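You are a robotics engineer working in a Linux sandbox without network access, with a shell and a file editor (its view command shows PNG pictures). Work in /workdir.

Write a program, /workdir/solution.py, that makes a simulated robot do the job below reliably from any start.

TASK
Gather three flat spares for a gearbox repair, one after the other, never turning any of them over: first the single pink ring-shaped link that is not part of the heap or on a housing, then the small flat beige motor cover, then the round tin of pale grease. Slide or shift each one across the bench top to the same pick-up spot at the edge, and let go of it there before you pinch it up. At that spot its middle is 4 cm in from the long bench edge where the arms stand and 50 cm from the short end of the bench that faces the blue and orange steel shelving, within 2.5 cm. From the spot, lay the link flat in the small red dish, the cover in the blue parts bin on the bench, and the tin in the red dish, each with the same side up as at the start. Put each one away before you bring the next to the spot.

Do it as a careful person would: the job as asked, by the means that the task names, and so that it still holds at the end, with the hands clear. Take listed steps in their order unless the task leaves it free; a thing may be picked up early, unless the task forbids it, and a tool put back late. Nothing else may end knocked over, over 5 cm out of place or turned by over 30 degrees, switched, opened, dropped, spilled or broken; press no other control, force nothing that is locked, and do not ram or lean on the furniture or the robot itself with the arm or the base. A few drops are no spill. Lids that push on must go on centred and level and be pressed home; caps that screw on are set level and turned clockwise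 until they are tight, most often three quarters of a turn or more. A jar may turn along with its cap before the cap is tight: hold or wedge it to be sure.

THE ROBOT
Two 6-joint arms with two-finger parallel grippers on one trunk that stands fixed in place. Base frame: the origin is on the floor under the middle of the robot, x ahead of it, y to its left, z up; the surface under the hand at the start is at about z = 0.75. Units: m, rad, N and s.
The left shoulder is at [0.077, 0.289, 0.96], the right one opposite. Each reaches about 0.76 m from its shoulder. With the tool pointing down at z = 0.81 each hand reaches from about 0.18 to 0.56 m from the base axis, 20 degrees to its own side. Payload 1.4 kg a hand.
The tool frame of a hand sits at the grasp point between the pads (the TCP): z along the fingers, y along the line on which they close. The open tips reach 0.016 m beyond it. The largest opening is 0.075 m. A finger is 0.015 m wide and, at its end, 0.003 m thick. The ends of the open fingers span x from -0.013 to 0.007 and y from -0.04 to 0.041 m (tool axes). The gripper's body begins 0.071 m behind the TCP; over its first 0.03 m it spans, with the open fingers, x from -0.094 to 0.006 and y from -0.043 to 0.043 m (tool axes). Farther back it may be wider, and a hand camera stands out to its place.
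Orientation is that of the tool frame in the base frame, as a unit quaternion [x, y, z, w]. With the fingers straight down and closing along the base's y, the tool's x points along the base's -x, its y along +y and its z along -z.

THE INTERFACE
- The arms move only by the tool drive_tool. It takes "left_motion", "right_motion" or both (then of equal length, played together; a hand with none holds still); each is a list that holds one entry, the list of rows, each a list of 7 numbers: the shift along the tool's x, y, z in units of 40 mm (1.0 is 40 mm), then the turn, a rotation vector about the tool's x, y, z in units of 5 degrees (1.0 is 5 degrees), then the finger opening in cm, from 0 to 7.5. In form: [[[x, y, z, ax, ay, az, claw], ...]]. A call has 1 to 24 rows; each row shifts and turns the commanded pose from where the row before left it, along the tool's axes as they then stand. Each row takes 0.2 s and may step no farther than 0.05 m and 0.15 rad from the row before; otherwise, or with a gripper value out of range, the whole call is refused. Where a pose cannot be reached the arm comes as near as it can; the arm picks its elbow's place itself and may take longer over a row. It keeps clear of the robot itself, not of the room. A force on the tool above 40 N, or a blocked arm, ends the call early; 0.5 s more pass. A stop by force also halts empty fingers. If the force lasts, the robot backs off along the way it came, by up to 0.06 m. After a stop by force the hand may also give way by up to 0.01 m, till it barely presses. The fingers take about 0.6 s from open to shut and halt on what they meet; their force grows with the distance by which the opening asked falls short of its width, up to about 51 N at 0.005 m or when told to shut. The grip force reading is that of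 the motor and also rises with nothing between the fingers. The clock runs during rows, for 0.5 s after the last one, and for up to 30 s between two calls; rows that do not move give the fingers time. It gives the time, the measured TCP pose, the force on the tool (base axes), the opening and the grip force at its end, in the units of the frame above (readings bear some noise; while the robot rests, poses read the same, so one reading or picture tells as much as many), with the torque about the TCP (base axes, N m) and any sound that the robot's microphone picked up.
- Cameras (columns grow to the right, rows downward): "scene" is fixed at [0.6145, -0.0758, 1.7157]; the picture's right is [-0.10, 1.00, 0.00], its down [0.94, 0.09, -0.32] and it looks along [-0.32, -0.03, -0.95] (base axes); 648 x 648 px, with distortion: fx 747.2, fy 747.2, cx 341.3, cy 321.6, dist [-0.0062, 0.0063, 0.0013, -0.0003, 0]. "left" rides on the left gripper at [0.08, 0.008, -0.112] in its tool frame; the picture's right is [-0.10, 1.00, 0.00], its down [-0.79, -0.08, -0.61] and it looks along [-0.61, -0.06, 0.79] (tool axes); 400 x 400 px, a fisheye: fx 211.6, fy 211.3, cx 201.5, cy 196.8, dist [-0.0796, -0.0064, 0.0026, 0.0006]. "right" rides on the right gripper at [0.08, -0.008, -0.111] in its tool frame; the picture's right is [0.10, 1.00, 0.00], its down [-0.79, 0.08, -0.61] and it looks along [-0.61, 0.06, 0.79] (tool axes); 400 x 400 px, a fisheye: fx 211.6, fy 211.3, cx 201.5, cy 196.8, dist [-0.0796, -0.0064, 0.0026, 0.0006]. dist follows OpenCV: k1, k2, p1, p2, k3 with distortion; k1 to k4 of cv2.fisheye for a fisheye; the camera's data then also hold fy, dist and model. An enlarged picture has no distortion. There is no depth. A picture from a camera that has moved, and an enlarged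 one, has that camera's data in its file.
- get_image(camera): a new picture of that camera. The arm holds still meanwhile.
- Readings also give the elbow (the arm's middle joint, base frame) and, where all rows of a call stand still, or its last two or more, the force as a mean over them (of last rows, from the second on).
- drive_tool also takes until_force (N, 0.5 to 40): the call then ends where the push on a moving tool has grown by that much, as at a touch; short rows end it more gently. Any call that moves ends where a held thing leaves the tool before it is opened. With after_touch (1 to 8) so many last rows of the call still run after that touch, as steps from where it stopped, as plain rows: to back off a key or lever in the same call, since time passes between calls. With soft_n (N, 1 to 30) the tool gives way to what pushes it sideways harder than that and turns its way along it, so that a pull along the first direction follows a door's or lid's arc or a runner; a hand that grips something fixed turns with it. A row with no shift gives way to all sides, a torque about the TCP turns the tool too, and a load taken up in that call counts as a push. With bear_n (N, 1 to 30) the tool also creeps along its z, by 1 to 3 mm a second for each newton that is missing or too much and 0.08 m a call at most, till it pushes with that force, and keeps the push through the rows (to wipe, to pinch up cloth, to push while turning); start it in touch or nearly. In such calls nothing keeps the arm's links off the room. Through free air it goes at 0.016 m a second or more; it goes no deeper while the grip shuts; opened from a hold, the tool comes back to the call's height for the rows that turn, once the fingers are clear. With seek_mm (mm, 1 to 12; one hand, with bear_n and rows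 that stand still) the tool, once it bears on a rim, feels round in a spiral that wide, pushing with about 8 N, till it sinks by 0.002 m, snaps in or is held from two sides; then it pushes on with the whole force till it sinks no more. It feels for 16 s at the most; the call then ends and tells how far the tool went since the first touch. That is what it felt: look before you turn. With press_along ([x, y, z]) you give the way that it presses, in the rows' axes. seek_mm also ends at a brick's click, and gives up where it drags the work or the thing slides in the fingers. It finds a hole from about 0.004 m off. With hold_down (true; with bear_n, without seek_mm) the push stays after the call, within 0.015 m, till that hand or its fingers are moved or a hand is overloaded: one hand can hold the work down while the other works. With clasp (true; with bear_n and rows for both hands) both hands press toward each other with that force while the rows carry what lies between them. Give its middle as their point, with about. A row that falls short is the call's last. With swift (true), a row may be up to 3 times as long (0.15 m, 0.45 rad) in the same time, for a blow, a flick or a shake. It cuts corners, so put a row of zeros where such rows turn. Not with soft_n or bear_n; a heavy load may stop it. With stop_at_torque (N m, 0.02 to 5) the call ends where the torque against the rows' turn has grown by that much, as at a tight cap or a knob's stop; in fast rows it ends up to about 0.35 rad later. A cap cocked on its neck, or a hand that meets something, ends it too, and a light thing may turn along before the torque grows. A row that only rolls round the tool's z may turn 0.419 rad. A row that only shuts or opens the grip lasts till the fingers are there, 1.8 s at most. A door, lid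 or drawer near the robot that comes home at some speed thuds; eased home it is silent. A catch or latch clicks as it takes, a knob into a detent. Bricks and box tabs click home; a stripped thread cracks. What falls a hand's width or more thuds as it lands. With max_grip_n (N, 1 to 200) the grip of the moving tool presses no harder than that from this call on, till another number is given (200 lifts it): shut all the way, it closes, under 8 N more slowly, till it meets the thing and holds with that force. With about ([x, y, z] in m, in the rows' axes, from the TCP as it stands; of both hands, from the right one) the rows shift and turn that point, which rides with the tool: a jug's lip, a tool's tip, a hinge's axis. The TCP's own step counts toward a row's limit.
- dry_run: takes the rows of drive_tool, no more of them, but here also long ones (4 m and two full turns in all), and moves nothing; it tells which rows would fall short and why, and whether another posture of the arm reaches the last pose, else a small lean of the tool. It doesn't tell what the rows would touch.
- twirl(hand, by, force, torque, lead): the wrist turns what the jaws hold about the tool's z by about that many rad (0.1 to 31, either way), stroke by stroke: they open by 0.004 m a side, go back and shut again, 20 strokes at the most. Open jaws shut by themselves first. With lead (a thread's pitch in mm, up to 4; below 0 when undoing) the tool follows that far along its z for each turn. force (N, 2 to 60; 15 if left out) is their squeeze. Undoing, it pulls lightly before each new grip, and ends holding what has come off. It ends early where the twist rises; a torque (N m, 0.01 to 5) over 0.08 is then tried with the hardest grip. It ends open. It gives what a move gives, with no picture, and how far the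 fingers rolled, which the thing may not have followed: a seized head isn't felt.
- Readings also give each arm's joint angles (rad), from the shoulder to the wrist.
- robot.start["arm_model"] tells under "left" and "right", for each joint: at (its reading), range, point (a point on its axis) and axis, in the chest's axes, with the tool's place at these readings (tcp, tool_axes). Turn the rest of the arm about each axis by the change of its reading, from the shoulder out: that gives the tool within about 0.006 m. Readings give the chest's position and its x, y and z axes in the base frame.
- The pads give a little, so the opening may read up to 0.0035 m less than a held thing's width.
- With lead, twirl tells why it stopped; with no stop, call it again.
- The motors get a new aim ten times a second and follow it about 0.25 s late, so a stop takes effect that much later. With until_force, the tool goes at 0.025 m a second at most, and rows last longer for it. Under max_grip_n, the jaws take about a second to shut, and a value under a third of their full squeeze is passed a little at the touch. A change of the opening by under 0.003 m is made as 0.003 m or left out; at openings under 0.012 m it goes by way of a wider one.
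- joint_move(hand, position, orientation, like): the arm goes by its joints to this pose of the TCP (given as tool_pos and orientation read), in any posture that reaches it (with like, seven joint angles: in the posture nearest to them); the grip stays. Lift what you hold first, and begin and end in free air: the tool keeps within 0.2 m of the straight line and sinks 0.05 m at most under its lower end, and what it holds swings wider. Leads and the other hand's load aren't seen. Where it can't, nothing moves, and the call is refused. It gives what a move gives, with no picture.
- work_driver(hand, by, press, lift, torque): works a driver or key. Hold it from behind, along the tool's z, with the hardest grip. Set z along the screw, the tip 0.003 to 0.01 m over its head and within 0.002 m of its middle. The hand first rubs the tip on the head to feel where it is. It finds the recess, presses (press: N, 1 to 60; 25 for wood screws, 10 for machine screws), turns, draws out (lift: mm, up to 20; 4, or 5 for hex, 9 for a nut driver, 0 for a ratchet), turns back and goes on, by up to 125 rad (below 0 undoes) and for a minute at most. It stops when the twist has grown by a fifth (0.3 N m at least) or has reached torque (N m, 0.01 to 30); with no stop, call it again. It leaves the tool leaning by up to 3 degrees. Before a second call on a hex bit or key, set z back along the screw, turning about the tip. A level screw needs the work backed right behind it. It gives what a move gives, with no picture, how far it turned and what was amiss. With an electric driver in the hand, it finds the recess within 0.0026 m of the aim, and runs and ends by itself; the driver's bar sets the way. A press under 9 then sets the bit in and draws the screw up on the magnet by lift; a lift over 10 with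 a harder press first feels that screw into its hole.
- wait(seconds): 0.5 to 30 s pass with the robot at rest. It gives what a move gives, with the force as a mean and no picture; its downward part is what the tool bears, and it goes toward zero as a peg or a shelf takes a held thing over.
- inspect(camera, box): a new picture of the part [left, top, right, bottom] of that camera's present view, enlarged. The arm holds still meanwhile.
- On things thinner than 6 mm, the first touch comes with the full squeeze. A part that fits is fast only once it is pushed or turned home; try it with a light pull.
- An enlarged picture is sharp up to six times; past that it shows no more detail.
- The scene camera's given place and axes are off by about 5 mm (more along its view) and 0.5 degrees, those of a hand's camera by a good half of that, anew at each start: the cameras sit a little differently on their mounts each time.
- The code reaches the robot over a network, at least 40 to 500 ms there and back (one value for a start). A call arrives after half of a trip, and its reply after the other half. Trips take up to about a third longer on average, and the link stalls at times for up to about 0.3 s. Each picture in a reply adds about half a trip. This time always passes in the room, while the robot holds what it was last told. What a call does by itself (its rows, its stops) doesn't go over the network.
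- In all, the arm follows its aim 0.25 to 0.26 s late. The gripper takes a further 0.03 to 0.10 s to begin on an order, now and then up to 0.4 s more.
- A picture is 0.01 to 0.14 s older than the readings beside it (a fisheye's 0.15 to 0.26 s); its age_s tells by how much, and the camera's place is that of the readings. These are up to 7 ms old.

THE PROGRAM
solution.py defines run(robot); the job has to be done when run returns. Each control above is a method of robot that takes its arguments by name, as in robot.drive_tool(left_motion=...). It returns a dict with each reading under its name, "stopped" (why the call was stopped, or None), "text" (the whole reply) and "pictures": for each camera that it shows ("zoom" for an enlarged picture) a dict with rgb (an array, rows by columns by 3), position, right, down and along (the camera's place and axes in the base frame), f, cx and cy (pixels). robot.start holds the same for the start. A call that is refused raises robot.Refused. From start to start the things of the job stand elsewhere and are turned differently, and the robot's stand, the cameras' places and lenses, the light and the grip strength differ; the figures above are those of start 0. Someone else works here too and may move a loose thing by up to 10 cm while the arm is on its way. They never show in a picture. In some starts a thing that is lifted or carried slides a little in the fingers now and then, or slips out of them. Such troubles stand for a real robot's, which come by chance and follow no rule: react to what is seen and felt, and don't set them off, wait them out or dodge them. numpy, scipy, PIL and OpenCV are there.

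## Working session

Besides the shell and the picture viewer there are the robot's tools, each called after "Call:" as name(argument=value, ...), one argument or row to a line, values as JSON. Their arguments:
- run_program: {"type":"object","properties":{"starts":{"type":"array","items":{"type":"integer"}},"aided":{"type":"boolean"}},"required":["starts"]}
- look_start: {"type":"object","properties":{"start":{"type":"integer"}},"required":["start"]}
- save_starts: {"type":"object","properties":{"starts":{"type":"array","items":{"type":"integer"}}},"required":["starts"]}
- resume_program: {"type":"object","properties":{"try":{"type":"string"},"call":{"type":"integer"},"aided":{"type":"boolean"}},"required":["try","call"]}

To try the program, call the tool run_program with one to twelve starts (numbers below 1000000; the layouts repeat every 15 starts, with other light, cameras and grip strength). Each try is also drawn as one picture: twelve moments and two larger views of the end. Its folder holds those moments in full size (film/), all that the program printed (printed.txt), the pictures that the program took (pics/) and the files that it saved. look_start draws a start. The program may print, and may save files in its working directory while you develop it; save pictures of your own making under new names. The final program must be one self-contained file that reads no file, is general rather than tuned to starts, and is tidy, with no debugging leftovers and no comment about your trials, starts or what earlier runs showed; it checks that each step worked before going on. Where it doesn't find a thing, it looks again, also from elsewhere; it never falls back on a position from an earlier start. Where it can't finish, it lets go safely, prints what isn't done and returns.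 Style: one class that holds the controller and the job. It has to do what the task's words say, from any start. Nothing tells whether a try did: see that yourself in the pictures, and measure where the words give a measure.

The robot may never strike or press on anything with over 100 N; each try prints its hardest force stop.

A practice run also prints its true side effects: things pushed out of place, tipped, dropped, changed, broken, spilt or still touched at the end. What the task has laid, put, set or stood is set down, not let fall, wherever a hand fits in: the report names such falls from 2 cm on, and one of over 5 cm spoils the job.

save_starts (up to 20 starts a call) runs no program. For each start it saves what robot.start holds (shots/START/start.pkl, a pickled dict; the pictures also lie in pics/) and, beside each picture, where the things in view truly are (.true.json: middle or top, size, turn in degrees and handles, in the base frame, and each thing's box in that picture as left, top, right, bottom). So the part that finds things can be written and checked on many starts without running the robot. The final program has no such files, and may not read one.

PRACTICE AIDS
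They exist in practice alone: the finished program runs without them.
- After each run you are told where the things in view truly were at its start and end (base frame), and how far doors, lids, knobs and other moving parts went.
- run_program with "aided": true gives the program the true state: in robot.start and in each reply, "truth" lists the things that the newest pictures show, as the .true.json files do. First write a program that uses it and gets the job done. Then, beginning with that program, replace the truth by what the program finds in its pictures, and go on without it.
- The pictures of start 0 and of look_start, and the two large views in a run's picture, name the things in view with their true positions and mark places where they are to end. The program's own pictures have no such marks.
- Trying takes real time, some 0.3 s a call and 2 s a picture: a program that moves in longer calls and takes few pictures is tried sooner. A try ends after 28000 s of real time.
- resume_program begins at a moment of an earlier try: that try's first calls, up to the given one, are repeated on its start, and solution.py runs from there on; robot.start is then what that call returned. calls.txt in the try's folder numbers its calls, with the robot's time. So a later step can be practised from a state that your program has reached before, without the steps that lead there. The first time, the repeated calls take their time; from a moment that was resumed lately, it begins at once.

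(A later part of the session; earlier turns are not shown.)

Call:
run_program(
  starts=[10,23,24,28,18,21,17,25],
  aided=true,
)

```text
start 10: the program ran to its end; ended at 407 s after 330 calls; force stops 0; side effects: none; picture: runs/017_start10/film.png
truly, at the start (base frame, m): crank link middle [0.344, -0.167, 0.752], turned -48.0 degrees; bare bench strip top [0.345, 0.25, 0.75], turned 90.0 degrees; reject dish top [0.471, -0.06, 0.754], turned -33.0 degrees; motor cover middle [0.262, 0.037, 0.756], turned 87.0 degrees; pin bin top [0.509, -0.246, 0.754], turned -80.0 degrees; grease tin middle [0.325, 0.059, 0.76], turned 105.0 degrees; pin bin middle [0.509, -0.246, 0.787], turned -80.0 degrees; reject dish middle [0.471, -0.06, 0.762], turned -33.0 degrees; marker pen middle [0.61, -0.02, 0.759], turned 102.0 degrees; rubber stamp middle [0.65, -0.37, 0.789], turned -180.0 degrees; ink pad middle [0.575, -0.475, 0.758], turned 90.0 degrees
truly, at the end (base frame, m): crank link middle [0.459, -0.046, 0.756], turned 28.0 degrees; bare bench strip top [0.345, 0.25, 0.75], turned 90.0 degrees; reject dish top [0.474, -0.061, 0.754], turned -33.0 degrees; motor cover middle [0.467, -0.256, 0.76], turned 10.0 degrees; pin bin top [0.509, -0.246, 0.754], turned -80.0 degrees; grease tin middle [0.479, -0.073, 0.764], turned -11.0 degrees; bare housing middle [0.561, 0.396, 0.761], turned 81.0 degrees; pin bin middle [0.509, -0.246, 0.787], turned -80.0 degrees; ink pad middle [0.575, -0.475, 0.758], turned 90.0 degrees; bare housing middle [0.559, 0.647, 0.761], turned 94.0 degrees; screw tray middle [0.615, 0.525, 0.758], turned 93.0 degrees
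truly, parts that move: count key slides from 0 (shut) to 2 (open) mm: -0 at the start, -0 to -0 on the way, -0 at the end; zero key slides from 0 (shut) to 2 (open) mm: -0 at the start, -0 to -0 on the way, -0 at the end
Trouble with the link: it is no longer at the spot.
The link lies in the dish.
The cover lies in the bin.
The tin lies in the dish.

start 23: the program ran to its end; ended at 682 s after 427 calls; force stops 0; side effects: none; picture: runs/017_start23/film.png
truly, at the start (base frame, m): crank link middle [0.37, -0.091, 0.752], turned -95.0 degrees; bare bench strip top [0.345, 0.3, 0.75], turned 90.0 degrees; reject dish top [0.455, 0.132, 0.754], turned 29.0 degrees; motor cover middle [0.265, 0.083, 0.756], turned 77.0 degrees; pin bin top [0.511, -0.14, 0.754], turned -84.0 degrees; grease tin middle [0.312, 0.195, 0.76], turned 73.0 degrees; pin bin middle [0.511, -0.14, 0.787], turned -84.0 degrees; reject dish middle [0.455, 0.132, 0.762], turned 29.0 degrees; marker pen middle [0.61, 0.03, 0.759], turned 102.0 degrees
truly, at the end (base frame, m): crank link middle [0.46, 0.122, 0.756], turned -92.0 degrees; bare bench strip top [0.345, 0.3, 0.75], turned 90.0 degrees; reject dish top [0.456, 0.129, 0.754], turned 33.0 degrees; motor cover middle [0.468, -0.15, 0.76], turned 8.0 degrees; pin bin top [0.51, -0.144, 0.754], turned -84.0 degrees; grease tin middle [0.446, 0.119, 0.766], turned 129.0 degrees; bare housing middle [0.561, 0.446, 0.761], turned 81.0 degrees; ink pad middle [0.575, -0.425, 0.758], turned 90.0 degrees; reject dish middle [0.456, 0.129, 0.762], turned 33.0 degrees
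Trouble with the link: it is no longer at the spot.
Trouble with the link: the left hand stopped (stopped in row 5 (left hand): the held thing left the tool; the commanded pose is now the measured one).
The link lies in the dish.
The cover lies in the bin.
The tin lies in the dish.

start 24: the program ran to its end; ended at 416 s after 286 calls; force stops 0; side effects: none; picture: runs/017_start24/film.png
truly, at the start (base frame, m): crank link middle [0.45, 0.001, 0.752], turned 6.0 degrees; bare bench strip top [0.395, 0.35, 0.75], turned 90.0 degrees; reject dish top [0.493, 0.095, 0.754], turned 114.0 degrees; motor cover middle [0.403, 0.184, 0.756], turned 95.0 degrees; pin bin top [0.603, -0.123, 0.754], turned -106.0 degrees; grease tin middle [0.396, 0.282, 0.76], turned 78.0 degrees; reject dish middle [0.493, 0.095, 0.762], turned 114.0 degrees; pin bin middle [0.603, -0.123, 0.787], turned -106.0 degrees
truly, at the end (base frame, m): crank link middle [0.506, 0.074, 0.756], turned 175.0 degrees; bare bench strip top [0.395, 0.35, 0.75], turned 90.0 degrees; reject dish top [0.494, 0.096, 0.754], turned 114.0 degrees; motor cover middle [0.55, -0.111, 0.76], turned -16.0 degrees; pin bin top [0.603, -0.123, 0.754], turned -106.0 degrees; grease tin middle [0.491, 0.107, 0.764], turned 44.0 degrees; bare housing middle [0.611, 0.496, 0.761], turned 81.0 degrees
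truly, parts that move: zero key slides from 0 (shut) to 2 (open) mm: -0 at the start, -0 to -0 on the way, -0 at the end; count key slides from 0 (shut) to 2 (open) mm: -0 at the start, -0 to -0 on the way, -0 at the end; contact arm turns from -4 (shut) to 100 (open) degrees: 100 at the start, 100 to 100 on the way, 100 at the end
The link lies in the dish.
The cover lies in the bin.
The tin lies in the dish.

start 28: the program ran to its end; ended at 380 s after 304 calls; force stops 0; side effects: none; picture: runs/017_start28/film.png
truly, at the start (base frame, m): crank link middle [0.448, -0.118, 0.752], turned -78.0 degrees; bare bench strip top [0.395, 0.3, 0.75], turned 90.0 degrees; reject dish top [0.487, 0.082, 0.754], turned 94.0 degrees; motor cover middle [0.344, 0.058, 0.756], turned -20.0 degrees; pin bin top [0.555, -0.238, 0.754], turned 178.0 degrees; grease tin middle [0.329, 0.127, 0.76], turned -96.0 degrees; reject dish middle [0.487, 0.082, 0.762], turned 94.0 degrees; pin bin middle [0.555, -0.238, 0.787], turned 178.0 degrees; marker pen middle [0.66, 0.03, 0.759], turned 102.0 degrees
truly, at the end (base frame, m): crank link middle [0.493, 0.11, 0.756], turned -24.0 degrees; bare bench strip top [0.395, 0.3, 0.75], turned 90.0 degrees; reject dish top [0.488, 0.085, 0.754], turned 94.0 degrees; motor cover middle [0.546, -0.23, 0.76], turned 179.0 degrees; pin bin top [0.555, -0.238, 0.754], turned 178.0 degrees; grease tin middle [0.484, 0.075, 0.764], turned 79.0 degrees; bare housing middle [0.611, 0.446, 0.761], turned 81.0 degrees; pin bin middle [0.555, -0.238, 0.787], turned 178.0 degrees
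truly, parts that move: count key slides from 0 (shut) to 2 (open) mm: -0 at the start, -0 to -0 on the way, -0 at the end; contact arm turns from -4 (shut) to 100 (open) degrees: 100 at the start, 100 to 100 on the way, 100 at the end
Trouble with the cover: the right hand stopped (stopped in row 11 (right hand): the held thing left the tool; the commanded pose is now the measured one).
The link lies in the dish.
The cover lies in the bin.
The tin lies in the dish.

start 18: the program ran to its end; ended at 391 s after 273 calls; force stops 0; side effects: none; picture: runs/017_start18/film.png
truly, at the start (base frame, m): crank link middle [0.313, -0.159, 0.752], turned -90.0 degrees; bare bench strip top [0.345, 0.25, 0.75], turned 90.0 degrees; reject dish top [0.426, -0.05, 0.754], turned 170.0 degrees; motor cover middle [0.257, 0.021, 0.756], turned -39.0 degrees; pin bin top [0.484, -0.285, 0.754], turned -74.0 degrees; grease tin middle [0.289, 0.094, 0.76], turned -31.0 degrees; pin bin middle [0.484, -0.285, 0.787], turned -74.0 degrees; reject dish middle [0.426, -0.05, 0.762], turned 170.0 degrees; rubber stamp middle [0.65, -0.37, 0.789], turned -180.0 degrees; marker pen middle [0.61, -0.02, 0.759], turned 102.0 degrees; ink pad middle [0.575, -0.475, 0.758], turned 90.0 degrees
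truly, at the end (base frame, m): crank link middle [0.451, -0.058, 0.756], turned -129.0 degrees; bare bench strip top [0.345, 0.25, 0.75], turned 90.0 degrees; reject dish top [0.429, -0.05, 0.754], turned 170.0 degrees; motor cover middle [0.435, -0.3, 0.76], turned 16.0 degrees; pin bin top [0.484, -0.285, 0.754], turned -74.0 degrees; grease tin middle [0.418, -0.046, 0.764], turned -37.0 degrees; pin bin middle [0.484, -0.285, 0.787], turned -74.0 degrees; bare housing middle [0.561, 0.396, 0.761], turned 81.0 degrees; ink pad middle [0.575, -0.475, 0.758], turned 90.0 degrees; bare housing middle [0.559, 0.648, 0.761], turned 94.0 degrees; screw tray middle [0.615, 0.525, 0.758], turned 93.0 degrees
Trouble with the cover: the hand's camera does not see it.
The link lies in the dish.
The cover lies in the bin.
The tin lies in the dish.

start 21: the program ran to its end; ended at 425 s after 306 calls; force stops 0; side effects: none; picture: runs/017_start21/film.png
truly, at the start (base frame, m): crank link middle [0.477, 0.056, 0.752], turned -47.0 degrees; bare bench strip top [0.445, 0.35, 0.75], turned 90.0 degrees; reject dish top [0.555, 0.071, 0.754], turned -179.0 degrees; motor cover middle [0.391, 0.071, 0.756], turned 20.0 degrees; pin bin top [0.637, -0.109, 0.754], turned 100.0 degrees; grease tin middle [0.419, 0.226, 0.76], turned -131.0 degrees; reject dish middle [0.555, 0.071, 0.762], turned -179.0 degrees; pin bin middle [0.637, -0.109, 0.787], turned 100.0 degrees
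truly, at the end (base frame, m): crank link middle [0.539, 0.068, 0.756], turned -91.0 degrees; bare bench strip top [0.445, 0.35, 0.75], turned 90.0 degrees; reject dish top [0.555, 0.071, 0.754], turned -179.0 degrees; motor cover middle [0.582, -0.134, 0.76], turned 10.0 degrees; pin bin top [0.637, -0.109, 0.754], turned 100.0 degrees; grease tin middle [0.569, 0.068, 0.764], turned -64.0 degrees
truly, parts that move: count key slides from 0 (shut) to 2 (open) mm: -0 at the start, -0 to -0 on the way, -0 at the end; zero key slides from 0 (shut) to 2 (open) mm: -0 at the start, -0 to -0 on the way, -0 at the end; contact arm turns from -4 (shut) to 100 (open) degrees: 100 at the start, 100 to 100 on the way, 100 at the end
Trouble with the cover: the hand's camera does not see it.
The link lies in the dish.
The cover lies in the bin.
The tin lies in the dish.

start 17: the program ran to its end; ended at 314 s after 274 calls; force stops 0; side effects: none; picture: runs/017_start17/film.png
truly, at the start (base frame, m): crank link middle [0.466, -0.073, 0.752], turned -53.0 degrees; bare bench strip top [0.445, 0.3, 0.75], turned 90.0 degrees; reject dish top [0.535, 0.091, 0.754], turned 3.0 degrees; motor cover middle [0.383, 0.011, 0.756], turned -143.0 degrees; pin bin top [0.606, -0.209, 0.754], turned 1.0 degrees; grease tin middle [0.385, 0.112, 0.76], turned -42.0 degrees; reject dish middle [0.535, 0.091, 0.762], turned 3.0 degrees; pin bin middle [0.606, -0.209, 0.787], turned 1.0 degrees
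truly, at the end (base frame, m): crank link middle [0.515, 0.09, 0.756], turned 66.0 degrees; bare bench strip top [0.445, 0.3, 0.75], turned 90.0 degrees; reject dish top [0.535, 0.091, 0.754], turned 3.0 degrees; motor cover middle [0.591, -0.2, 0.76], turned -178.0 degrees; pin bin top [0.606, -0.209, 0.754], turned 1.0 degrees; grease tin middle [0.555, 0.09, 0.764], turned -48.0 degrees
truly, parts that move: zero key slides from 0 (shut) to 2 (open) mm: -0 at the start, -0 to -0 on the way, -0 at the end; count key slides from 0 (shut) to 2 (open) mm: -0 at the start, -0 to -0 on the way, -0 at the end; contact arm turns from -4 (shut) to 100 (open) degrees: 100 at the start, 100 to 100 on the way, 100 at the end
The link lies in the dish.
The cover lies in the bin.
The tin lies in the dish.

start 25: the program ran to its end; ended at 353 s after 292 calls; force stops 0; side effects: none; picture: runs/017_start25/film.png
truly, at the start (base frame, m): crank link middle [0.344, -0.167, 0.752], turned -48.0 degrees; bare bench strip top [0.345, 0.25, 0.75], turned 90.0 degrees; reject dish top [0.471, -0.06, 0.754], turned -33.0 degrees; motor cover middle [0.262, 0.037, 0.756], turned 87.0 degrees; pin bin top [0.509, -0.246, 0.754], turned -80.0 degrees; grease tin middle [0.325, 0.059, 0.76], turned 105.0 degrees; pin bin middle [0.509, -0.246, 0.787], turned -80.0 degrees; reject dish middle [0.471, -0.06, 0.762], turned -33.0 degrees; marker pen middle [0.61, -0.02, 0.759], turned 102.0 degrees; rubber stamp middle [0.65, -0.37, 0.789], turned -180.0 degrees; ink pad middle [0.575, -0.475, 0.758], turned 90.0 degrees
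truly, at the end (base frame, m): crank link middle [0.455, -0.046, 0.756], turned 28.0 degrees; bare bench strip top [0.345, 0.25, 0.75], turned 90.0 degrees; reject dish top [0.472, -0.06, 0.754], turned -33.0 degrees; motor cover middle [0.473, -0.255, 0.76], turned 10.0 degrees; pin bin top [0.509, -0.246, 0.754], turned -80.0 degrees; grease tin middle [0.487, -0.068, 0.764], turned 71.0 degrees; bare housing middle [0.561, 0.396, 0.761], turned 81.0 degrees; pin bin middle [0.509, -0.246, 0.787], turned -80.0 degrees; ink pad middle [0.575, -0.475, 0.758], turned 90.0 degrees; bare housing middle [0.559, 0.647, 0.761], turned 94.0 degrees; screw tray middle [0.615, 0.525, 0.758], turned 93.0 degrees
truly, parts that move: count key slides from 0 (shut) to 2 (open) mm: -0 at the start, -0 to -0 on the way, -0 at the end; contact arm turns from -4 (shut) to 100 (open) degrees: 100 at the start, 100 to 100 on the way, 100 at the end
The link lies in the dish.
The cover lies in the bin.
The tin lies in the dish.
```

```bash
cd /workdir && python summ.py runs/017_start*
```

```text
017_start10 t407 F13 | link -21,4,z756,t0 cover 3,-43,z760,t0 tin 11,-7,z764,t0 | moved dish 3/0 bin 0/0 
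     sli link err 5 lift 0 tilt 1
     put link @78 !! it is no longer at the spot -> [ 272. -148.  752.] t0
     sli link err 3 lift 2 tilt 2  put link drop 1 z 756 t0/1  sli cover err 4 lift 1 tilt 1  put cover drop 0 z 760 t0/0  sli tin err 11 lift 1 tilt 1  put tin drop 0 z 764 t0/1
017_start17 t313 F12 | link -20,0,z756,t0 cover -15,9,z760,t0 tin 20,-2,z764,t0 | moved dish 0/0 bin 0/0 
     sli link err 16 lift 2 tilt 2  sli link err 3 lift 7 tilt 1  put link drop 6 z 756 t0/3  sli cover err 4 lift 2 tilt 1  put cover drop 5 z 760 t0/2  sli tin err 4 lift 0 tilt 1  put tin drop 2 z 764 t0/1
017_start18 t390 F14 | link -23,4,z756,t0 cover 1,-51,z760,t0 tin 12,-2,z764,t0 | moved dish 3/0 bin 0/0 
     sli link err 7 lift 2 tilt 3  put link drop 0 z 756 t0/0
     sli cover @98 !! the hand's camera does not see it -> [291. -66. 756.] t0
     sli cover err 8 lift 3 tilt 3  put cover drop 0 z 760 t0/1  sli tin err 1 lift 0 tilt 1  put tin drop 1 z 764 t0/2
017_start21 t424 F12 | link 16,3,z756,t0 cover -15,59,z760,t0 tin -14,3,z764,t0 | moved dish 0/0 bin 0/0 
     sli link err 9 lift 0 tilt 2  put link drop 4 z 756 t0/1  sli cover err 9 lift 2 tilt 1
     put cover @152 !! the hand's camera does not see it -> [347.  -8. 756.] t0
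     sli cover err 7 lift 2 tilt 1  put cover drop 2 z 760 t0/2  sli tin err 7 lift 3 tilt 1  put tin drop 1 z 764 t0/1
017_start23 t680 F17 | link -0,-8,z756,t1 cover 2,-42,z760,t0 tin -14,-3,z766,t6 | moved dish 3/4 bin 4/0 
     sli link err 11 lift 1 tilt 2
     put link @63 !! it is no longer at the spot -> [ 255. -109.  752.] t0
     sli link err 15 lift 1 tilt 2  sli link err 10 lift 0 tilt 1  sli link err 10 lift 0 tilt 2
     put link @197 !! the left hand stopped (stopped in row 5 (left hand): the held thing le -> [842. 353. 772.] t0
     sli cover err 9 lift 1 tilt 2  put cover drop 0 z 760 t0/2  sli tin err 20 lift 5 tilt 7  sli tin err 12 lift 1 tilt 3  put tin drop 5 z 766 t6/6
017_start24 t415 F12 | link -25,-2,z756,t0 cover 3,-54,z760,t0 tin 11,-2,z764,t0 | moved dish 1/0 bin 0/0 
     sli link err 7 lift 2 tilt 1  put link drop 1 z 756 t0/1  sli cover err 8 lift 0 tilt 1  put cover drop 2 z 760 t0/3  sli tin err 11 lift 1 tilt 1  put tin drop 0 z 764 t0/1
017_start25 t353 F14 | link -22,2,z756,t0 cover 3,-37,z760,t0 tin 17,1,z764,t0 | moved dish 1/0 bin 0/0 
     sli link err 11 lift 0 tilt 3  sli link err 1 lift 0 tilt 1  put link drop 0 z 756 t0/1  sli cover err 11 lift 3 tilt 2  put cover drop 1 z 760 t0/2  sli tin err 10 lift 1 tilt 1  put tin drop 2 z 764 t0/1
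017_start28 t380 F9 | link 25,-7,z756,t0 cover 9,-8,z760,t0 tin -10,5,z764,t0 | moved dish 3/0 bin 0/0 
     sli link err 12 lift 1 tilt 2  put link drop 0 z 756 t0/2  sli cover err 8 lift 3 tilt 1
     put cover @146 !! the right hand stopped (stopped in row 11 (right hand): the held thing -> [358. -87. 756.] t0
     sli cover err 5 lift 1 tilt 1  put cover drop 1 z 760 t0/4  sli tin err 6 lift 0 tilt 1  put tin drop 2 z 764 t0/3
```

View /workdir/runs/017_start23/film.png

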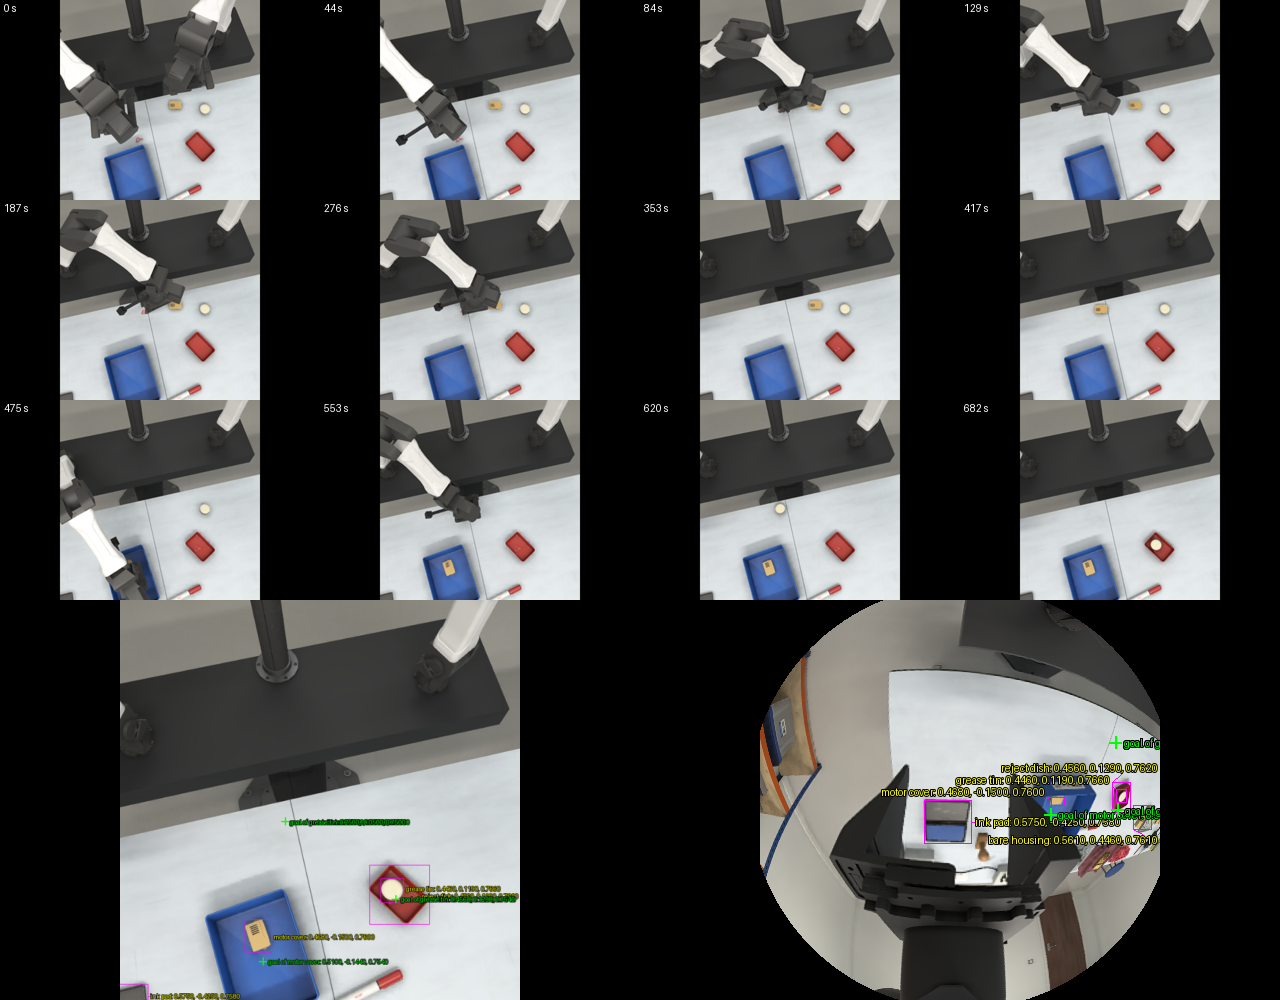

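```bash
cd /workdir && grep -n "" runs/017_start23/dev.txt | sed -n '/ 197 /,/== slide_to_spot cover/p' | cut -c1-220 | head -90
```

```text
293:    197 inspect scene [216, 309, 311, 404] 
294:   note link () True [248.5 -53.0 750.0 -103 1] d[-7.5 5.0] cands 0.96/1.02/0.96 (0.1s)
295:   survey dish[449.8 137.0 750.0 29 1] d[-5.2 5.0] bin[505.6 -133.6 750.0 6 1] d[-5.4 6.4] link[248.5 -53.0 750.0 -103 1] d[-7.5 5.0] cover[259.9 88.0 750.0 78 1] d[-5.1 5.0] tin[306.5 200.1 750.0 156 1] d[-5.5 5.1] 
296:== put_away link dish
297:    198 t316 l n22 [251.3 -60.3 791.8 -89 13] lag [3.7 -2.4 5.6] g28.1/0 F [0 0 2]  
298:    199 get_image scene 
299:   survey dish[449.8 137.0 750.0 29 1] d[-5.2 5.0] bin[505.6 -133.6 750.0 6 1] d[-5.4 6.4] link?[248.5 -53.0 750.0 -103 1] d[-7.5 5.0] cover[259.9 88.0 750.0 78 1] d[-5.1 5.0] tin[306.5 200.1 750.0 156 1] d[-5.5 5.1]
300:    200 get_image left 
301:   align left bin,link,cover,edge d [0.7 2.4 2.6] shift [3.2 -1.8 -1.5] turn [ 1.8 -4.  -2.7]
302:   note link (0.004,) True [248.5 -53.0 750.0 -103 1] d[-7.5 5.0] cands 0.90/1.11/0.90 (0.1s)
303:   note link () True [248.6 -53.4 750.0 -104 1] d[-7.4 4.6] cands 0.90/1.11/0.90 (0.1s)
304:   hover_over left [247.6 -58.3 751.1 -89 12] cost 3.7 (1.1s)
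305:== pinch link
306:    201 t319 l n4 [248.5 -56.9 781.7 -89 13] lag [2.8 -1.2 5.0] g28.1/0 F [0 1 2]  
307:    202 t321 l n3 [247.1 -59.1 772.1 -89 13] lag [2.0 -2.6 5.6] g28.1/0 F [1 0 1]  
308:    203 t322 l n2 [247.6 -58.6 765.1 -89 13] lag [2.2 -2.5 5.6] g28.1/0 F [ 1 -3  2]  
309:    204 t324 l n2 [247.1 -59.8 760.3 -89 13] lag [1.7 -3.9 5.5] g28.1/0 F [0 0 2]  
310:    205 t325 l n1 [247.1 -58.9 757.3 -89 13] lag [1.4 -3.9 5.5] g28.1/0 F [1 0 1]  
311:    206 t326 l n1 [247.1 -58.3 754.8 -89 13] lag [1.1 -3.7 6.0] g28.1/0 F [0 0 2]  
312:    207 t327 l n1 [247.1 -57.3 752.0 -89 13] lag [0.7 -2.7 6.2] g28.1/0 F [0 0 2]  
313:    208 t328 l n1 [247.8 -57.3 751.3 -89 13] lag [1.2 -2.1 8.5] g28.1/0 F [-1  2  4]  
314:    209 t330 l n1 [247.6 -57.4 751.2 -89 13] lag [1.0 -1.7 11.4] g28.1/0 F [-2  4  6]  
315:    210 t331 l n1 [247.2 -57.2 752.1 -89 13] lag [0.6 -1.5 3.9] g28.1/0 F [-2  2  0]  
316:   touch left dz 1.0
317:    211 get_image left 
318:   note link () True [248.9 -54.1 750.0 -103 1] d[-7.1 3.9] cands 0.88/0.88/0.88 (0.1s)
319:    212 t334 l n2 [247.9 -58.1 751.1 -89 12] lag [1.3 -1.3 3.9] g14.4/7 F [-1  2  0]   |link [254.0 -58.0 752.0] y-118 t0
320:== carry link
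321:    213 t340 l n24 [428.9 101.4 796.5 -66 12] lag [-42.8 -38.2 2.3] g14.4/7 F [-4  2  0]   |link [432.0 106.0 800.0] y-95 t2
322:    214 t342 l n7 [468.8 135.9 797.7 -61 12] lag [-2.8 -3.8 3.6] g0.0/31 F [1 0 0] stopped in row 5 (left hand): the held thing left the tool; the commanded pose is now the measured one  |link [459.0 124.0 756.0] y-9
323:    215 wait 1  |link [459.0 124.0 756.0] y-97 t0 |link [842.0 353.0 772.0] y87 t0
324:  !! carry the left hand stopped (stopped in row 5 (left hand): the held thing left the tool; the commanded pose is now the measured one)
325:  !! put_away the left hand stopped (stopped in row 5 (left hand): the held thing left the tool; the commanded pose is now the measured one)
326:== withdraw
327:    216 t345 l n4 [466.3 136.3 848.7 -61 12] lag [-2.6 0.4 -6.3] g0.0/31 F [-2  1 -2]   |link [459.0 124.0 756.0] y-97 t0 |link [842.0 353.0 772.0] y87 t0
328:    217 t350 l n16 [251.2 449.5 985.3 0 1] lag [1.2 -0.5 0.3] g74.9/0 F [-1 -1  0]   |link [459.0 124.0 756.0] y-97 t0
329:    218 joint_move left [0.24937096808372858, 0.4533376484083905, 1.0033683731694885] [-0.023872558815667102, 0.9989735213543323, -0.015450381497027082, -0.035260321611046586] [-0.579, 0.098, 0.0, 1.644, 1.468, 1.578
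330:== locate
331:    219 get_image scene 
332:    220 inspect scene [362, 389, 538, 565] 
333:   note link () True [451.8 127.9 754.0 -80 1] d[-7.2 3.9] cands 0.94/1.03/0.94 (0.1s)
334:   survey dish[449.8 137.0 750.0 29 1] d[-5.2 5.0] bin[505.6 -133.6 750.0 6 1] d[-5.4 6.4] link[451.8 127.9 754.0 -80 1] d[-7.2 3.9] cover[259.9 88.0 750.0 78 1] d[-5.1 5.0] tin[306.5 200.1 750.0 156 1] d[-5.5 5.1] (
335:== withdraw
336:== locate
337:    221 get_image scene 
338:   survey dish[449.8 137.0 750.0 29 1] d[-5.2 5.0] bin[505.6 -133.6 750.0 6 1] d[-5.4 6.4] link[451.8 127.9 754.0 -80 1] d[-7.2 3.9] cover[259.9 88.0 750.0 78 1] d[-5.1 5.0] tin[306.5 200.1 750.0 156 1] d[-5.5 5.1] (
339:== slide_to_spot cover bin
```

```bash
cd /workdir && grep -v "^    [0-9]" runs/017_start23/dev.txt | cut -c1-230 | head -120
```

```text
start  |link [370.0 -91.0 752.0] y-95 t0 |spot [250.0 -50.0] |cover [265.0 83.0 756.0] y77 t0 |tin [312.0 195.0 760.0] y73 t0 |bin [511.0 -140.0 787.0] y-84 t0 |dish [455.0 132.0 762.0] y29 t0
== withdraw
   note dish () True [449.8 137.0 750.0 29 1] d[-5.2 5.0] cands 0.98/1.01/0.98 (0.0s)
   note bin () True [505.6 -133.6 750.0 6 1] d[-5.4 6.4] cands 0.99/0.86/0.99 (0.0s)
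   note link () True [363.0 -86.9 750.0 -78 1] d[-7.0 4.1] cands 0.97/1.02/0.97 (0.1s)
   note cover () True [259.9 88.0 750.0 78 1] d[-5.1 5.0] cands 0.95/0.98/0.95 (0.0s)
   note tin () True [306.5 200.1 750.0 156 1] d[-5.5 5.1] cands 0.98/1.01/0.98 (0.0s)
   survey dish[449.8 137.0 750.0 29 1] d[-5.2 5.0] bin[505.6 -133.6 750.0 6 1] d[-5.4 6.4] link[363.0 -86.9 750.0 -78 1] d[-7.0 4.1] cover[259.9 88.0 750.0 78 1] d[-5.1 5.0] tin[306.5 200.1 750.0 156 1] d[-5.5 5.1] (0.6s)
== calibrate left
   align left dish,bin,link,cover,tin d [-6.3 9.6 9.8] shift [-6.3 9.6 9.8] turn [ 2.3 -0.7 -3.5]
   align left dish,bin,link,cover,tin d [4.6 -6.1 -5.4] shift [-1.7 3.5 4.4] turn [ 2.2 -1.7 -3.5]
== calibrate right
   align right dish,bin,link,cover,tin d [-12.1 7.8 8.2] shift [-12.1 7.8 8.2] turn [ 0.9  0.8 -5.3]
   align right dish,bin,link,cover,tin d [4.2 -3.8 -7.2] shift [-7.8 4.0 0.9] turn [-0.   1.6 -4.5]
   prepare spot [244.7 -54.4 750.0] edge [204.9 204.3] mounts [3.9 -0.6 -0.5] [0.7 1.0 -1.9] spot err [0.7 -8.9] (1.6s)
== withdraw
== locate
   survey dish[449.8 137.0 750.0 29 1] d[-5.2 5.0] bin[505.6 -133.6 750.0 6 1] d[-5.4 6.4] link[363.0 -86.9 750.0 -78 1] d[-7.0 4.1] cover[259.9 88.0 750.0 78 1] d[-5.1 5.0] tin[306.5 200.1 750.0 156 1] d[-5.5 5.1] (0.2s)
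== slide_to_spot link dish
   plan_slide right [365.5 -92.9 751.0 127 -10] cost 6.4 path [304.6 -76.9 751.0 112 -10] [243.8 -60.8 751.0 97 -10] (1.6s)
   survey dish[449.8 137.0 750.0 29 1] d[-5.2 5.0] bin[505.6 -133.6 750.0 6 1] d[-5.4 6.4] link?[363.0 -86.9 750.0 -78 1] d[-7.0 4.1] cover[259.9 88.0 750.0 78 1] d[-5.1 5.0] tin[306.5 200.1 750.0 156 1] d[-5.5 5.1] (0.1s)
   align right dish,bin,link,tin,edge d [1.0 -13.2 -3.5] shift [-6.9 -9.2 -2.5] turn [-0.6  1.5 -4.4]
   note link (0.004,) True [363.0 -86.9 750.0 -78 1] d[-7.0 4.1] cands 0.93/1.08/0.93 (0.1s)
   note link () True [362.8 -86.7 750.0 -76 1] d[-7.2 4.3] cands 0.93/1.08/0.93 (0.1s)
   hover_over right [365.3 -92.8 751.0 127 -10] cost 6.4 (2.0s)
== pinch link
   touch right dz 1.7
   note link () True [363.1 -85.2 750.0 -82 1] d[-6.9 5.8] cands 0.81/0.87/0.81 (0.1s)
   align right dish,tin,edge d [-0.5 -5.7 -0.3] shift [-7.8 -14.4 -4.5] turn [-0.5  0.5 -5.1]
   align right dish,bin,tin,edge d [-2.8 5.2 -15.2] shift [-10.6 -9.1 -19.8] turn [ 2.2 -0.6 -6.2]
== release right
== withdraw
== locate
   note link () True [248.5 -53.9 750.0 -107 1] d[-7.5 5.1] cands 0.96/1.02/0.96 (0.1s)
   survey dish[449.8 137.0 750.0 29 1] d[-5.2 5.0] bin[505.6 -133.6 750.0 6 1] d[-5.4 6.4] link[248.5 -53.9 750.0 -107 1] d[-7.5 5.1] cover[259.9 88.0 750.0 78 1] d[-5.1 5.0] tin[306.5 200.1 750.0 156 1] d[-5.5 5.1] (0.4s)
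== put_away link dish
   note link () True [248.5 -104.0 750.0 -109 1] d[-6.5 5.0] cands 0.91/0.78/0.91 (0.1s)
   survey dish[449.8 137.0 750.0 29 1] d[-5.2 5.0] bin[505.6 -133.6 750.0 6 1] d[-5.4 6.4] link[248.5 -104.0 750.0 -109 1] d[-6.5 5.0] cover[259.9 88.0 750.0 78 1] d[-5.1 5.0] tin[306.5 200.1 750.0 156 1] d[-5.5 5.1] (0.4s)
   align left bin,link,cover,edge d [3.9 -6.0 -4.9] shift [2.3 -2.6 -0.5] turn [ 1.5 -3.8 -2.9]
   note link () True [248.5 -104.7 750.0 -110 1] d[-6.5 4.3] cands 0.86/1.10/0.86 (0.1s)
   survey dish[449.8 137.0 750.0 29 1] d[-5.2 5.0] bin[505.6 -133.6 750.0 6 1] d[-5.4 6.4] link?[248.5 -104.7 750.0 -110 1] d[-6.5 4.3] cover[259.9 88.0 750.0 78 1] d[-5.1 5.0] tin[306.5 200.1 750.0 156 1] d[-5.5 5.1] (0.2s)
   align left bin,link,edge d [0.3 -1.6 -3.6] shift [2.5 -4.2 -4.1] turn [ 2.4 -4.7 -2.3]
   note link (0.004,) True [248.5 -104.7 750.0 -110 1] d[-6.5 4.3] cands 0.95/1.09/0.95 (0.1s)
   note link () True [248.5 -104.6 750.0 -109 1] d[-6.5 4.4] cands 0.95/1.09/0.95 (0.1s)
   hover_over left [247.1 -109.4 751.1 -95 12] cost 4.5 (2.6s)
  !! put_away it is no longer at the spot
== withdraw
== locate
   survey dish[449.8 137.0 750.0 29 1] d[-5.2 5.0] bin[505.6 -133.6 750.0 6 1] d[-5.4 6.4] link[248.5 -104.6 750.0 -109 1] d[-6.5 4.4] cover[259.9 88.0 750.0 78 1] d[-5.1 5.0] tin[306.5 200.1 750.0 156 1] d[-5.5 5.1] (0.2s)
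== slide_to_spot link dish
   plan_slide right [247.2 -108.4 750.6 86 6] cost 4.5 path [245.8 -83.4 750.6 93 6] [244.4 -58.4 750.6 101 6] (2.0s)
   survey dish[449.8 137.0 750.0 29 1] d[-5.2 5.0] bin[505.6 -133.6 750.0 6 1] d[-5.4 6.4] link?[248.5 -104.6 750.0 -109 1] d[-6.5 4.4] cover[259.9 88.0 750.0 78 1] d[-5.1 5.0] tin[306.5 200.1 750.0 156 1] d[-5.5 5.1] (0.1s)
   align right dish,bin,link,cover,edge d [3.0 1.3 18.3] shift [-7.6 -7.9 -1.5] turn [-1.9  1.4 -4.9]
   note link (0.004,) True [248.5 -104.6 750.0 -109 1] d[-6.5 4.4] cands 0.92/1.12/0.92 (0.1s)
   note link () True [247.8 -104.7 750.0 -109 1] d[-7.2 4.3] cands 0.92/1.12/0.92 (0.1s)
   hover_over right [246.6 -108.5 750.6 86 6] cost 4.5 (2.4s)
== pinch link
   touch right dz 0.6
   note link () True [247.7 -103.2 750.0 -110 1] d[-7.3 5.8] cands 0.92/0.81/0.92 (0.1s)
   align right dish,bin,edge d [-8.2 -6.3 -17.4] shift [-15.7 -13.7 -19.5] turn [ 2.4  1.5 -6.3]
== release right
== withdraw
== locate
   note link () True [256.7 -42.0 750.0 -90 1] d[-7.3 4.0] cands 0.95/1.01/0.95 (0.1s)
   survey dish[449.8 137.0 750.0 29 1] d[-5.2 5.0] bin[505.6 -133.6 750.0 6 1] d[-5.4 6.4] link[256.7 -42.0 750.0 -90 1] d[-7.3 4.0] cover[259.9 88.0 750.0 78 1] d[-5.1 5.0] tin[306.5 200.1 750.0 156 1] d[-5.5 5.1] (0.4s)
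== slide_to_spot link dish
   plan_slide right [257.0 -47.0 750.0 104 0] cost 4.0 path [250.3 -53.1 750.0 97 0] [243.6 -59.2 750.0 89 0] (1.9s)
   survey dish[449.8 137.0 750.0 29 1] d[-5.2 5.0] bin[505.6 -133.6 750.0 6 1] d[-5.4 6.4] link[256.7 -42.0 750.0 -90 1] d[-7.3 4.0] cover[259.9 88.0 750.0 78 1] d[-5.1 5.0] tin[306.5 200.1 750.0 156 1] d[-5.5 5.1] (0.1s)
   align right dish,cover,edge d [3.6 4.6 6.0] shift [-12.1 -9.2 -13.5] turn [ 1.4  1.1 -6.1]
   note link () True [253.2 -42.6 750.0 -91 1] d[-10.8 3.4] cands 0.93/1.11/0.93 (0.1s)
   hover_over right [253.3 -47.6 750.0 104 0] cost 4.0 (2.4s)
== pinch link
   touch right dz -10.3
   note link () True [251.5 -46.4 750.0 -91 1] d[-12.5 -0.4] cands 0.92/0.97/0.92 (0.1s)
   touch right dz -0.0
   note link () True [251.4 -46.7 750.0 -92 1] d[-12.6 -0.7] cands 0.94/1.01/0.94 (0.1s)
   align right dish,bin,edge d [-2.0 4.3 -9.7] shift [-12.7 -11.0 -12.9] turn [ 2.7  1.1 -5.9]
== release right
== withdraw
== locate
   note link () True [252.7 -43.0 750.0 -104 1] d[-7.3 5.0] cands 0.95/1.02/0.95 (0.1s)
   survey dish[449.8 137.0 750.0 29 1] d[-5.2 5.0] bin[505.6 -133.6 750.0 6 1] d[-5.4 6.4] link[252.7 -43.0 750.0 -104 1] d[-7.3 5.0] cover[259.9 88.0 750.0 78 1] d[-5.1 5.0] tin[306.5 200.1 750.0 156 1] d[-5.5 5.1] (0.3s)
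== slide_to_spot link dish
   plan_slide right [251.7 -47.9 750.0 90 0] cost 3.8 path [247.7 -53.6 750.0 90 0] [243.7 -59.3 750.0 90 0] (2.2s)
   survey dish[449.8 137.0 750.0 29 1] d[-5.2 5.0] bin[505.6 -133.6 750.0 6 1] d[-5.4 6.4] link?[252.7 -43.0 750.0 -104 1] d[-7.3 5.0] cover[259.9 88.0 750.0 78 1] d[-5.1 5.0] tin[306.5 200.1 750.0 156 1] d[-5.5 5.1] (0.1s)
   align right dish,cover,edge d [4.0 -0.8 7.2] shift [-8.7 -11.8 -5.7] turn [ 1.   1.4 -5.7]
   note link (0.004,) True [252.7 -43.0 750.0 -104 1] d[-7.3 5.0] cands 0.94/1.11/0.94 (0.1s)
   note link () True [250.2 -43.9 750.0 -104 1] d[-9.8 4.1] cands 0.94/1.11/0.94 (0.1s)
   hover_over right [249.2 -48.8 750.0 90 0] cost 3.8 (2.7s)
== pinch link
   touch right dz -3.3
   note link () True [248.8 -46.6 750.0 -104 1] d[-11.2 1.4] cands 0.95/0.96/0.95 (0.1s)
   align right dish,bin,edge d [-3.1 0.9 -9.5] shift [-11.9 -13.0 -12.0] turn [ 2.9  1.2 -6. ]
== release right
== withdraw
== locate
   note link () True [248.5 -53.0 750.0 -103 1] d[-7.5 5.0] cands 0.96/1.02/0.96 (0.1s)
   survey dish[449.8 137.0 750.0 29 1] d[-5.2 5.0] bin[505.6 -133.6 750.0 6 1] d[-5.4 6.4] link[248.5 -53.0 750.0 -103 1] d[-7.5 5.0] cover[259.9 88.0 750.0 78 1] d[-5.1 5.0] tin[306.5 200.1 750.0 156 1] d[-5.5 5.1] (0.3s)
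== put_away link dish
   survey dish[449.8 137.0 750.0 29 1] d[-5.2 5.0] bin[505.6 -133.6 750.0 6 1] d[-5.4 6.4] link?[248.5 -53.0 750.0 -103 1] d[-7.5 5.0] cover[259.9 88.0 750.0 78 1] d[-5.1 5.0] tin[306.5 200.1 750.0 156 1] d[-5.5 5.1] (0.1s)
   align left bin,link,cover,edge d [0.7 2.4 2.6] shift [3.2 -1.8 -1.5] turn [ 1.8 -4.  -2.7]
   note link (0.004,) True [248.5 -53.0 750.0 -103 1] d[-7.5 5.0] cands 0.90/1.11/0.90 (0.1s)
   note link () True [248.6 -53.4 750.0 -104 1] d[-7.4 4.6] cands 0.90/1.11/0.90 (0.1s)
   hover_over left [247.6 -58.3 751.1 -89 12] cost 3.7 (1.1s)
== pinch link
   touch left dz 1.0
   note link () True [248.9 -54.1 750.0 -103 1] d[-7.1 3.9] cands 0.88/0.88/0.88 (0.1s)
== carry link
  !! carry the left hand stopped (stopped in row 5 (left hand): the held thing left the tool; the commanded pose is now the measured one)
  !! put_away the left hand stopped (stopped in row 5 (left hand): the held thing left the tool; the commanded pose is now the measured one)
== withdraw
== locate
   note link () True [451.8 127.9 754.0 -80 1] d[-7.2 3.9] cands 0.94/1.03/0.94 (0.1s)
   survey dish[449.8 137.0 750.0 29 1] d[-5.2 5.0] bin[505.6 -133.6 750.0 6 1] d[-5.4 6.4] link[451.8 127.9 754.0 -80 1] d[-7.2 3.9] cover[259.9 88.0 750.0 78 1] d[-5.1 5.0] tin[306.5 200.1 750.0 156 1] d[-5.5 5.1] (0.3s)
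== withdraw
== locate
   survey dish[449.8 137.0 750.0 29 1] d[-5.2 5.0] bin[505.6 -133.6 750.0 6 1] d[-5.4 6.4] link[451.8 127.9 754.0 -80 1] d[-7.2 3.9] cover[259.9 88.0 750.0 78 1] d[-5.1 5.0] tin[306.5 200.1 750.0 156 1] d[-5.5 5.1] (0.2s)
== slide_to_spot cover bin
   plan_slide right [259.9 88.0 753.6 78 6] cost 0.2 path [252.3 16.8 753.6 78 6] [244.7 -54.4 753.6 78 6] (0.4s)
   survey dish[449.8 137.0 750.0 29 1] d[-5.2 5.0] bin[505.6 -133.6 750.0 6 1] d[-5.4 6.4] link[451.8 127.9 754.0 -80 1] d[-7.2 3.9] cover[259.9 88.0 750.0 78 1] d[-5.1 5.0] tin[306.5 200.1 750.0 156 1] d[-5.5 5.1] (0.2s)
```

```bash
cd /workdir && grep -h "prepare spot" runs/01[1-7]_start*/dev.txt | sed 's/.*spot err//' | tr '\n' ' '; echo; for s in 18 21; do echo "--- $s"; grep -n -B14 -A8 "!! hover_over" runs/017_start$s/dev.txt | cut -c1-260; done
```

```text
 [-2.2 -4.9] (3.2s)  [-1.7 -1.1] (2.6s)  [-0.5 0.4] (4.0s)  [1.4 -8.4] (2.9s)  [0.1 -4.1] (2.7s)  [1.5 -0.1] (2.8s)  [0.1 3.5] (3.1s)  [-2.0 0.3] (3.9s)  [-0.3 7.7] (1.5s)  [0.8 -9.0] (1.4s)  [0.0 -5.5] (1.5s)  [0.4 -0.2] (1.4s)  [-0.2 -2.3] (1.5s)  [-0.2 -3.5] (1.5s)  [-0.6 -2.0] (1.5s)  [-1.1 -1.1] (1.5s)  [-0.3 6.6] (1.4s)  [1.6 -3.7] (1.3s)  [-1.6 -5.7] (1.4s)  [-1.1 -2.3] (1.6s)  [-1.6 -1.5] (1.7s)  [0.1 2.1] (1.8s)  [-1.1 5.3] (1.9s)  [0.8 -4.2] (1.6s)  [-2.2 -4.7] (1.9s)  [0.7 -8.9] (1.6s)  [-1.0 7.3] (1.8s)  [0.4 3.3] (1.7s)  [-0.9 0.9] (1.6s) 
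--- 18
152-== locate
153-    98 get_image scene 
154-   survey dish[431.7 -48.9 750.0 170 1] d[5.7 1.1] bin[490.9 -285.5 750.0 17 1] d[6.9 -0.5] link[452.1 -57.8 754.0 -112 1] d[3.1 0.2] cover[261.3 22.6 750.0 141 1] d[4.3 1.6] tin[293.3 96.3 750.0 68 1] d[4.3 2.3] (0.2s)
155-== slide_to_spot cover bin
156-   plan_slide right [261.3 22.6 754.9 -39 -20] cost 2.3 path [257.9 -40.8 754.9 -54 -20] [254.4 -104.2 754.9 -69 -20] (0.5s)
157-    99 t148 r n21 [263.5 22.3 791.1 -39 -19] lag [2.1 -0.3 1.3] g51.2/0 F [-1 -1  2]   |cover [287.0 -56.0 756.0] y-39 t0
158-    100 get_image scene  |cover [291.0 -66.0 756.0] y-39 t0
159-    101 inspect scene [258, 305, 397, 445] 
160-   note cover () False  cands 0.92/0.56/0.92 (0.1s)
161-   survey dish?[431.7 -48.9 750.0 170 1] d[5.7 1.1] bin[490.9 -285.5 750.0 17 1] d[6.9 -0.5] link[452.1 -57.8 754.0 -112 1] d[3.1 0.2] cover?[261.3 22.6 750.0 141 1] d[-29.7 88.6] tin[293.3 96.3 750.0 68 1] d[4.3 2.3] (0.3s)
162-    102 get_image right 
163-   align right bin,tin,edge d [1.3 2.0 0.3] shift [6.4 -1.7 -1.1] turn [-0.6 -0.3 -0.2]
164-   note cover (0.004,) False  cands  (0.1s)
165-   note cover () False  cands  (0.1s)
166:  !! hover_over the hand's camera does not see it
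167-  !! slide_to_spot the hand's camera does not see it
168-== withdraw
169-    103 t152 r n5 [261.4 24.0 847.5 -38 -0] lag [-1.2 -0.6 -7.5] g51.2/0 F [ 4  5 -1]  
170-    104 t157 r n19 [248.1 -451.4 979.4 -0 -0] lag [-1.9 -1.4 -5.6] g75.0/0 F [-2  2 -2]  
171-== locate
172-    105 get_image scene 
173-    106 inspect scene [258, 305, 397, 444] 
174-   note cover () True [296.2 -65.3 750.0 141 1] d[5.2 0.7] cands 0.96/0.97/0.96 (0.0s)
--- 21
224-== withdraw
225-    150 t196 l n5 [334.5 0.2 848.1 18 1] lag [-3.4 1.1 -6.9] g51.6/0 F [ 4 -4 -1]  
226-    151 t200 l n18 [252.5 451.8 982.9 -0 0] lag [2.5 1.8 -2.1] g74.6/0 F [-1 -1 -2]  
227-== locate
228-    152 get_image scene 
229-   survey dish[546.8 69.0 750.0 180 1] d[-8.2 -2.0] bin[627.2 -112.4 750.0 10 1] d[-9.8 -3.4] link[528.6 64.5 754.0 -79 1] d[-10.4 -3.5] cover[336.5 -6.4 750.0 19 1] d[-10.5 1.6] tin[411.7 227.0 750.0 132 1] d[-7.3 1.0] (0.3s)
230-== put_away cover bin
231-    153 t206 r n20 [336.7 -6.0 794.3 19 22] lag [0.2 0.4 4.2] g52.0/0 F [0 0 1]  
232-    154 get_image scene 
233-   survey dish[546.8 69.0 750.0 180 1] d[-8.2 -2.0] bin[627.2 -112.4 750.0 10 1] d[-9.8 -3.4] link[528.6 64.5 754.0 -79 1] d[-10.4 -3.5] cover?[336.5 -6.4 750.0 19 1] d[-10.5 1.6] tin[411.7 227.0 750.0 132 1] d[-7.3 1.0] (0.2s)
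234-    155 get_image right 
235-   align right dish,bin,tin,edge d [3.1 1.0 -4.6] shift [-11.1 2.7 1.0] turn [-0.6 -1.2  1.5]
236-   note cover (0.004,) True [336.5 -6.4 750.0 19 1] d[-10.5 1.6] cands 0.45/1.04/0.45 (0.0s)
237-   note cover () False  cands 0.45/1.04/0.45 (0.0s)
238:  !! hover_over the hand's camera does not see it
239-  !! put_away the hand's camera does not see it
240-== withdraw
241-    156 t209 r n5 [338.5 -8.9 847.7 19 21] lag [-1.2 -3.5 -7.3] g52.0/0 F [ 1  0 -2]  
242-    157 t213 r n18 [249.9 -447.9 983.7 -0 -0] lag [-0.1 2.1 -1.3] g75.0/0 F [-2  2 -1]  
243-== locate
244-    158 get_image scene 
245-   survey dish[546.8 69.0 750.0 180 1] d[-8.2 -2.0] bin[627.2 -112.4 750.0 10 1] d[-9.8 -3.4] link[528.6 64.5 754.0 -79 1] d[-10.4 -3.5] cover[336.5 -6.4 750.0 19 1] d[-10.5 1.6] tin[411.7 227.0 750.0 132 1] d[-7.3 1.0] (0.3s)
246-== slide_to_spot cover bin
```

```bash
cd /workdir && cat vw.py pic.py t_note.py
```

```text
import pickle, numpy as np, cv2
from replay import attach
import lib
def load(run):
    L=pickle.load(open(run+'/log.pkl','rb')); attach(L,run); V=pickle.load(open(run+'/views.pkl','rb')); cache={}
    def view(rec):
        k=rec[1]; cam,p=list(L[k][2]['pictures'].items())[0]
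        if k not in cache: cache.clear(); cache[k]=lib.make_view(p)
        v=cache[k]; v.position,v.axes=rec[3].copy(),rec[4].copy(); v.rgb=p['rgb']; v.cam=cam; v.call=k; return v
    return L,V,view
"""pic.py RUN call[,call...] [size] : montage of the pictures taken at those calls -> view/a.png"""
import sys, pickle, cv2, numpy as np
from replay import attach
run=sys.argv[1]; L=pickle.load(open(run+'/log.pkl','rb')); attach(L,run); size=int(sys.argv[3]) if len(sys.argv)>3 else 600
ims=[]
for k in map(int,sys.argv[2].split(',')):
    p=list(L[k][2]['pictures'].values())[0]; im=cv2.resize(p['rgb'][...,::-1],(size,size),interpolation=cv2.INTER_CUBIC).copy()
    cv2.putText(im,str(k),(5,22),0,.7,(0,255,0),2); ims.append(im)
n=min(len(ims),1800//size if len(ims)!=4 else 2); ims+=[np.zeros_like(ims[0])]*(-len(ims)%n)
cv2.imwrite('view/a.png',np.vstack([np.hstack(ims[i:i+n]) for i in range(0,len(ims),n)]))
"""t_note.py RUN... : rerun note() on logged views; list misses and outliers against the truth"""
import sys
from lib import *
from vw import load
n_ok=0; errs={}
for run in sys.argv[1:]:
    L,V,view=load(run); j=SpareGatherer(SimpleNamespace(start=L[0][2])); recs=[r for r in V if r[0]=='note']
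    full=[r for r in V if r[0]=='fit'][0]; off=np.median([full[5][n][:2]-full[6][n][:2] for n in full[5] if n in full[6]],axis=0)
    for r in recs:
        v=view(r); n=r[2]; j.places=dict(r[5]); T=r[6].get(n)
        if T is None or T[2]<.7: continue
        tp=np.r_[T[:2]+off,.75+.004*(T[2]-{'link':.752,'cover':.756,'tin':.76}.get(n,9)>.003),np.radians(T[3]+{'link':16,'bin':90}.get(n,0)),1]
        c=contour_of(v,THINGS[n].body,tp); vis=np.count_nonzero(mask_of(v,c)&~v.dark)/max(cv2.contourArea(c),1)
        cands=j.candidates(v,n); ok=j.note(v,n)
        desc=' '.join(f'{b.overlap:.2f}/{b.share:.2f}' for b in cands)
        if ok:
            p=j.places[n]; e=distance(p,tp)*1000; errs.setdefault((n,v.cam if v.cam=='zoom' else 'hand'),[]).append(e)
            if e>7 or has_moved(n,np.r_[tp[:3],p[3:]],tp,.006) or p[4]<0: print(run[5:],r[1],v.cam,n,f'OUTLIER {e:.0f}mm dyaw {np.degrees(wrap(p[3]-tp[3])):.0f} side {p[4]} vis {vis:.2f}',desc)
        elif vis>.8: print(run[5:],r[1],v.cam,n,f'MISS vis {vis:.2f} area {cv2.contourArea(c):.0f}',desc)
for k,e in sorted(errs.items()): print(k,len(e),np.percentile(e,[50,90,100]).round(1))
```

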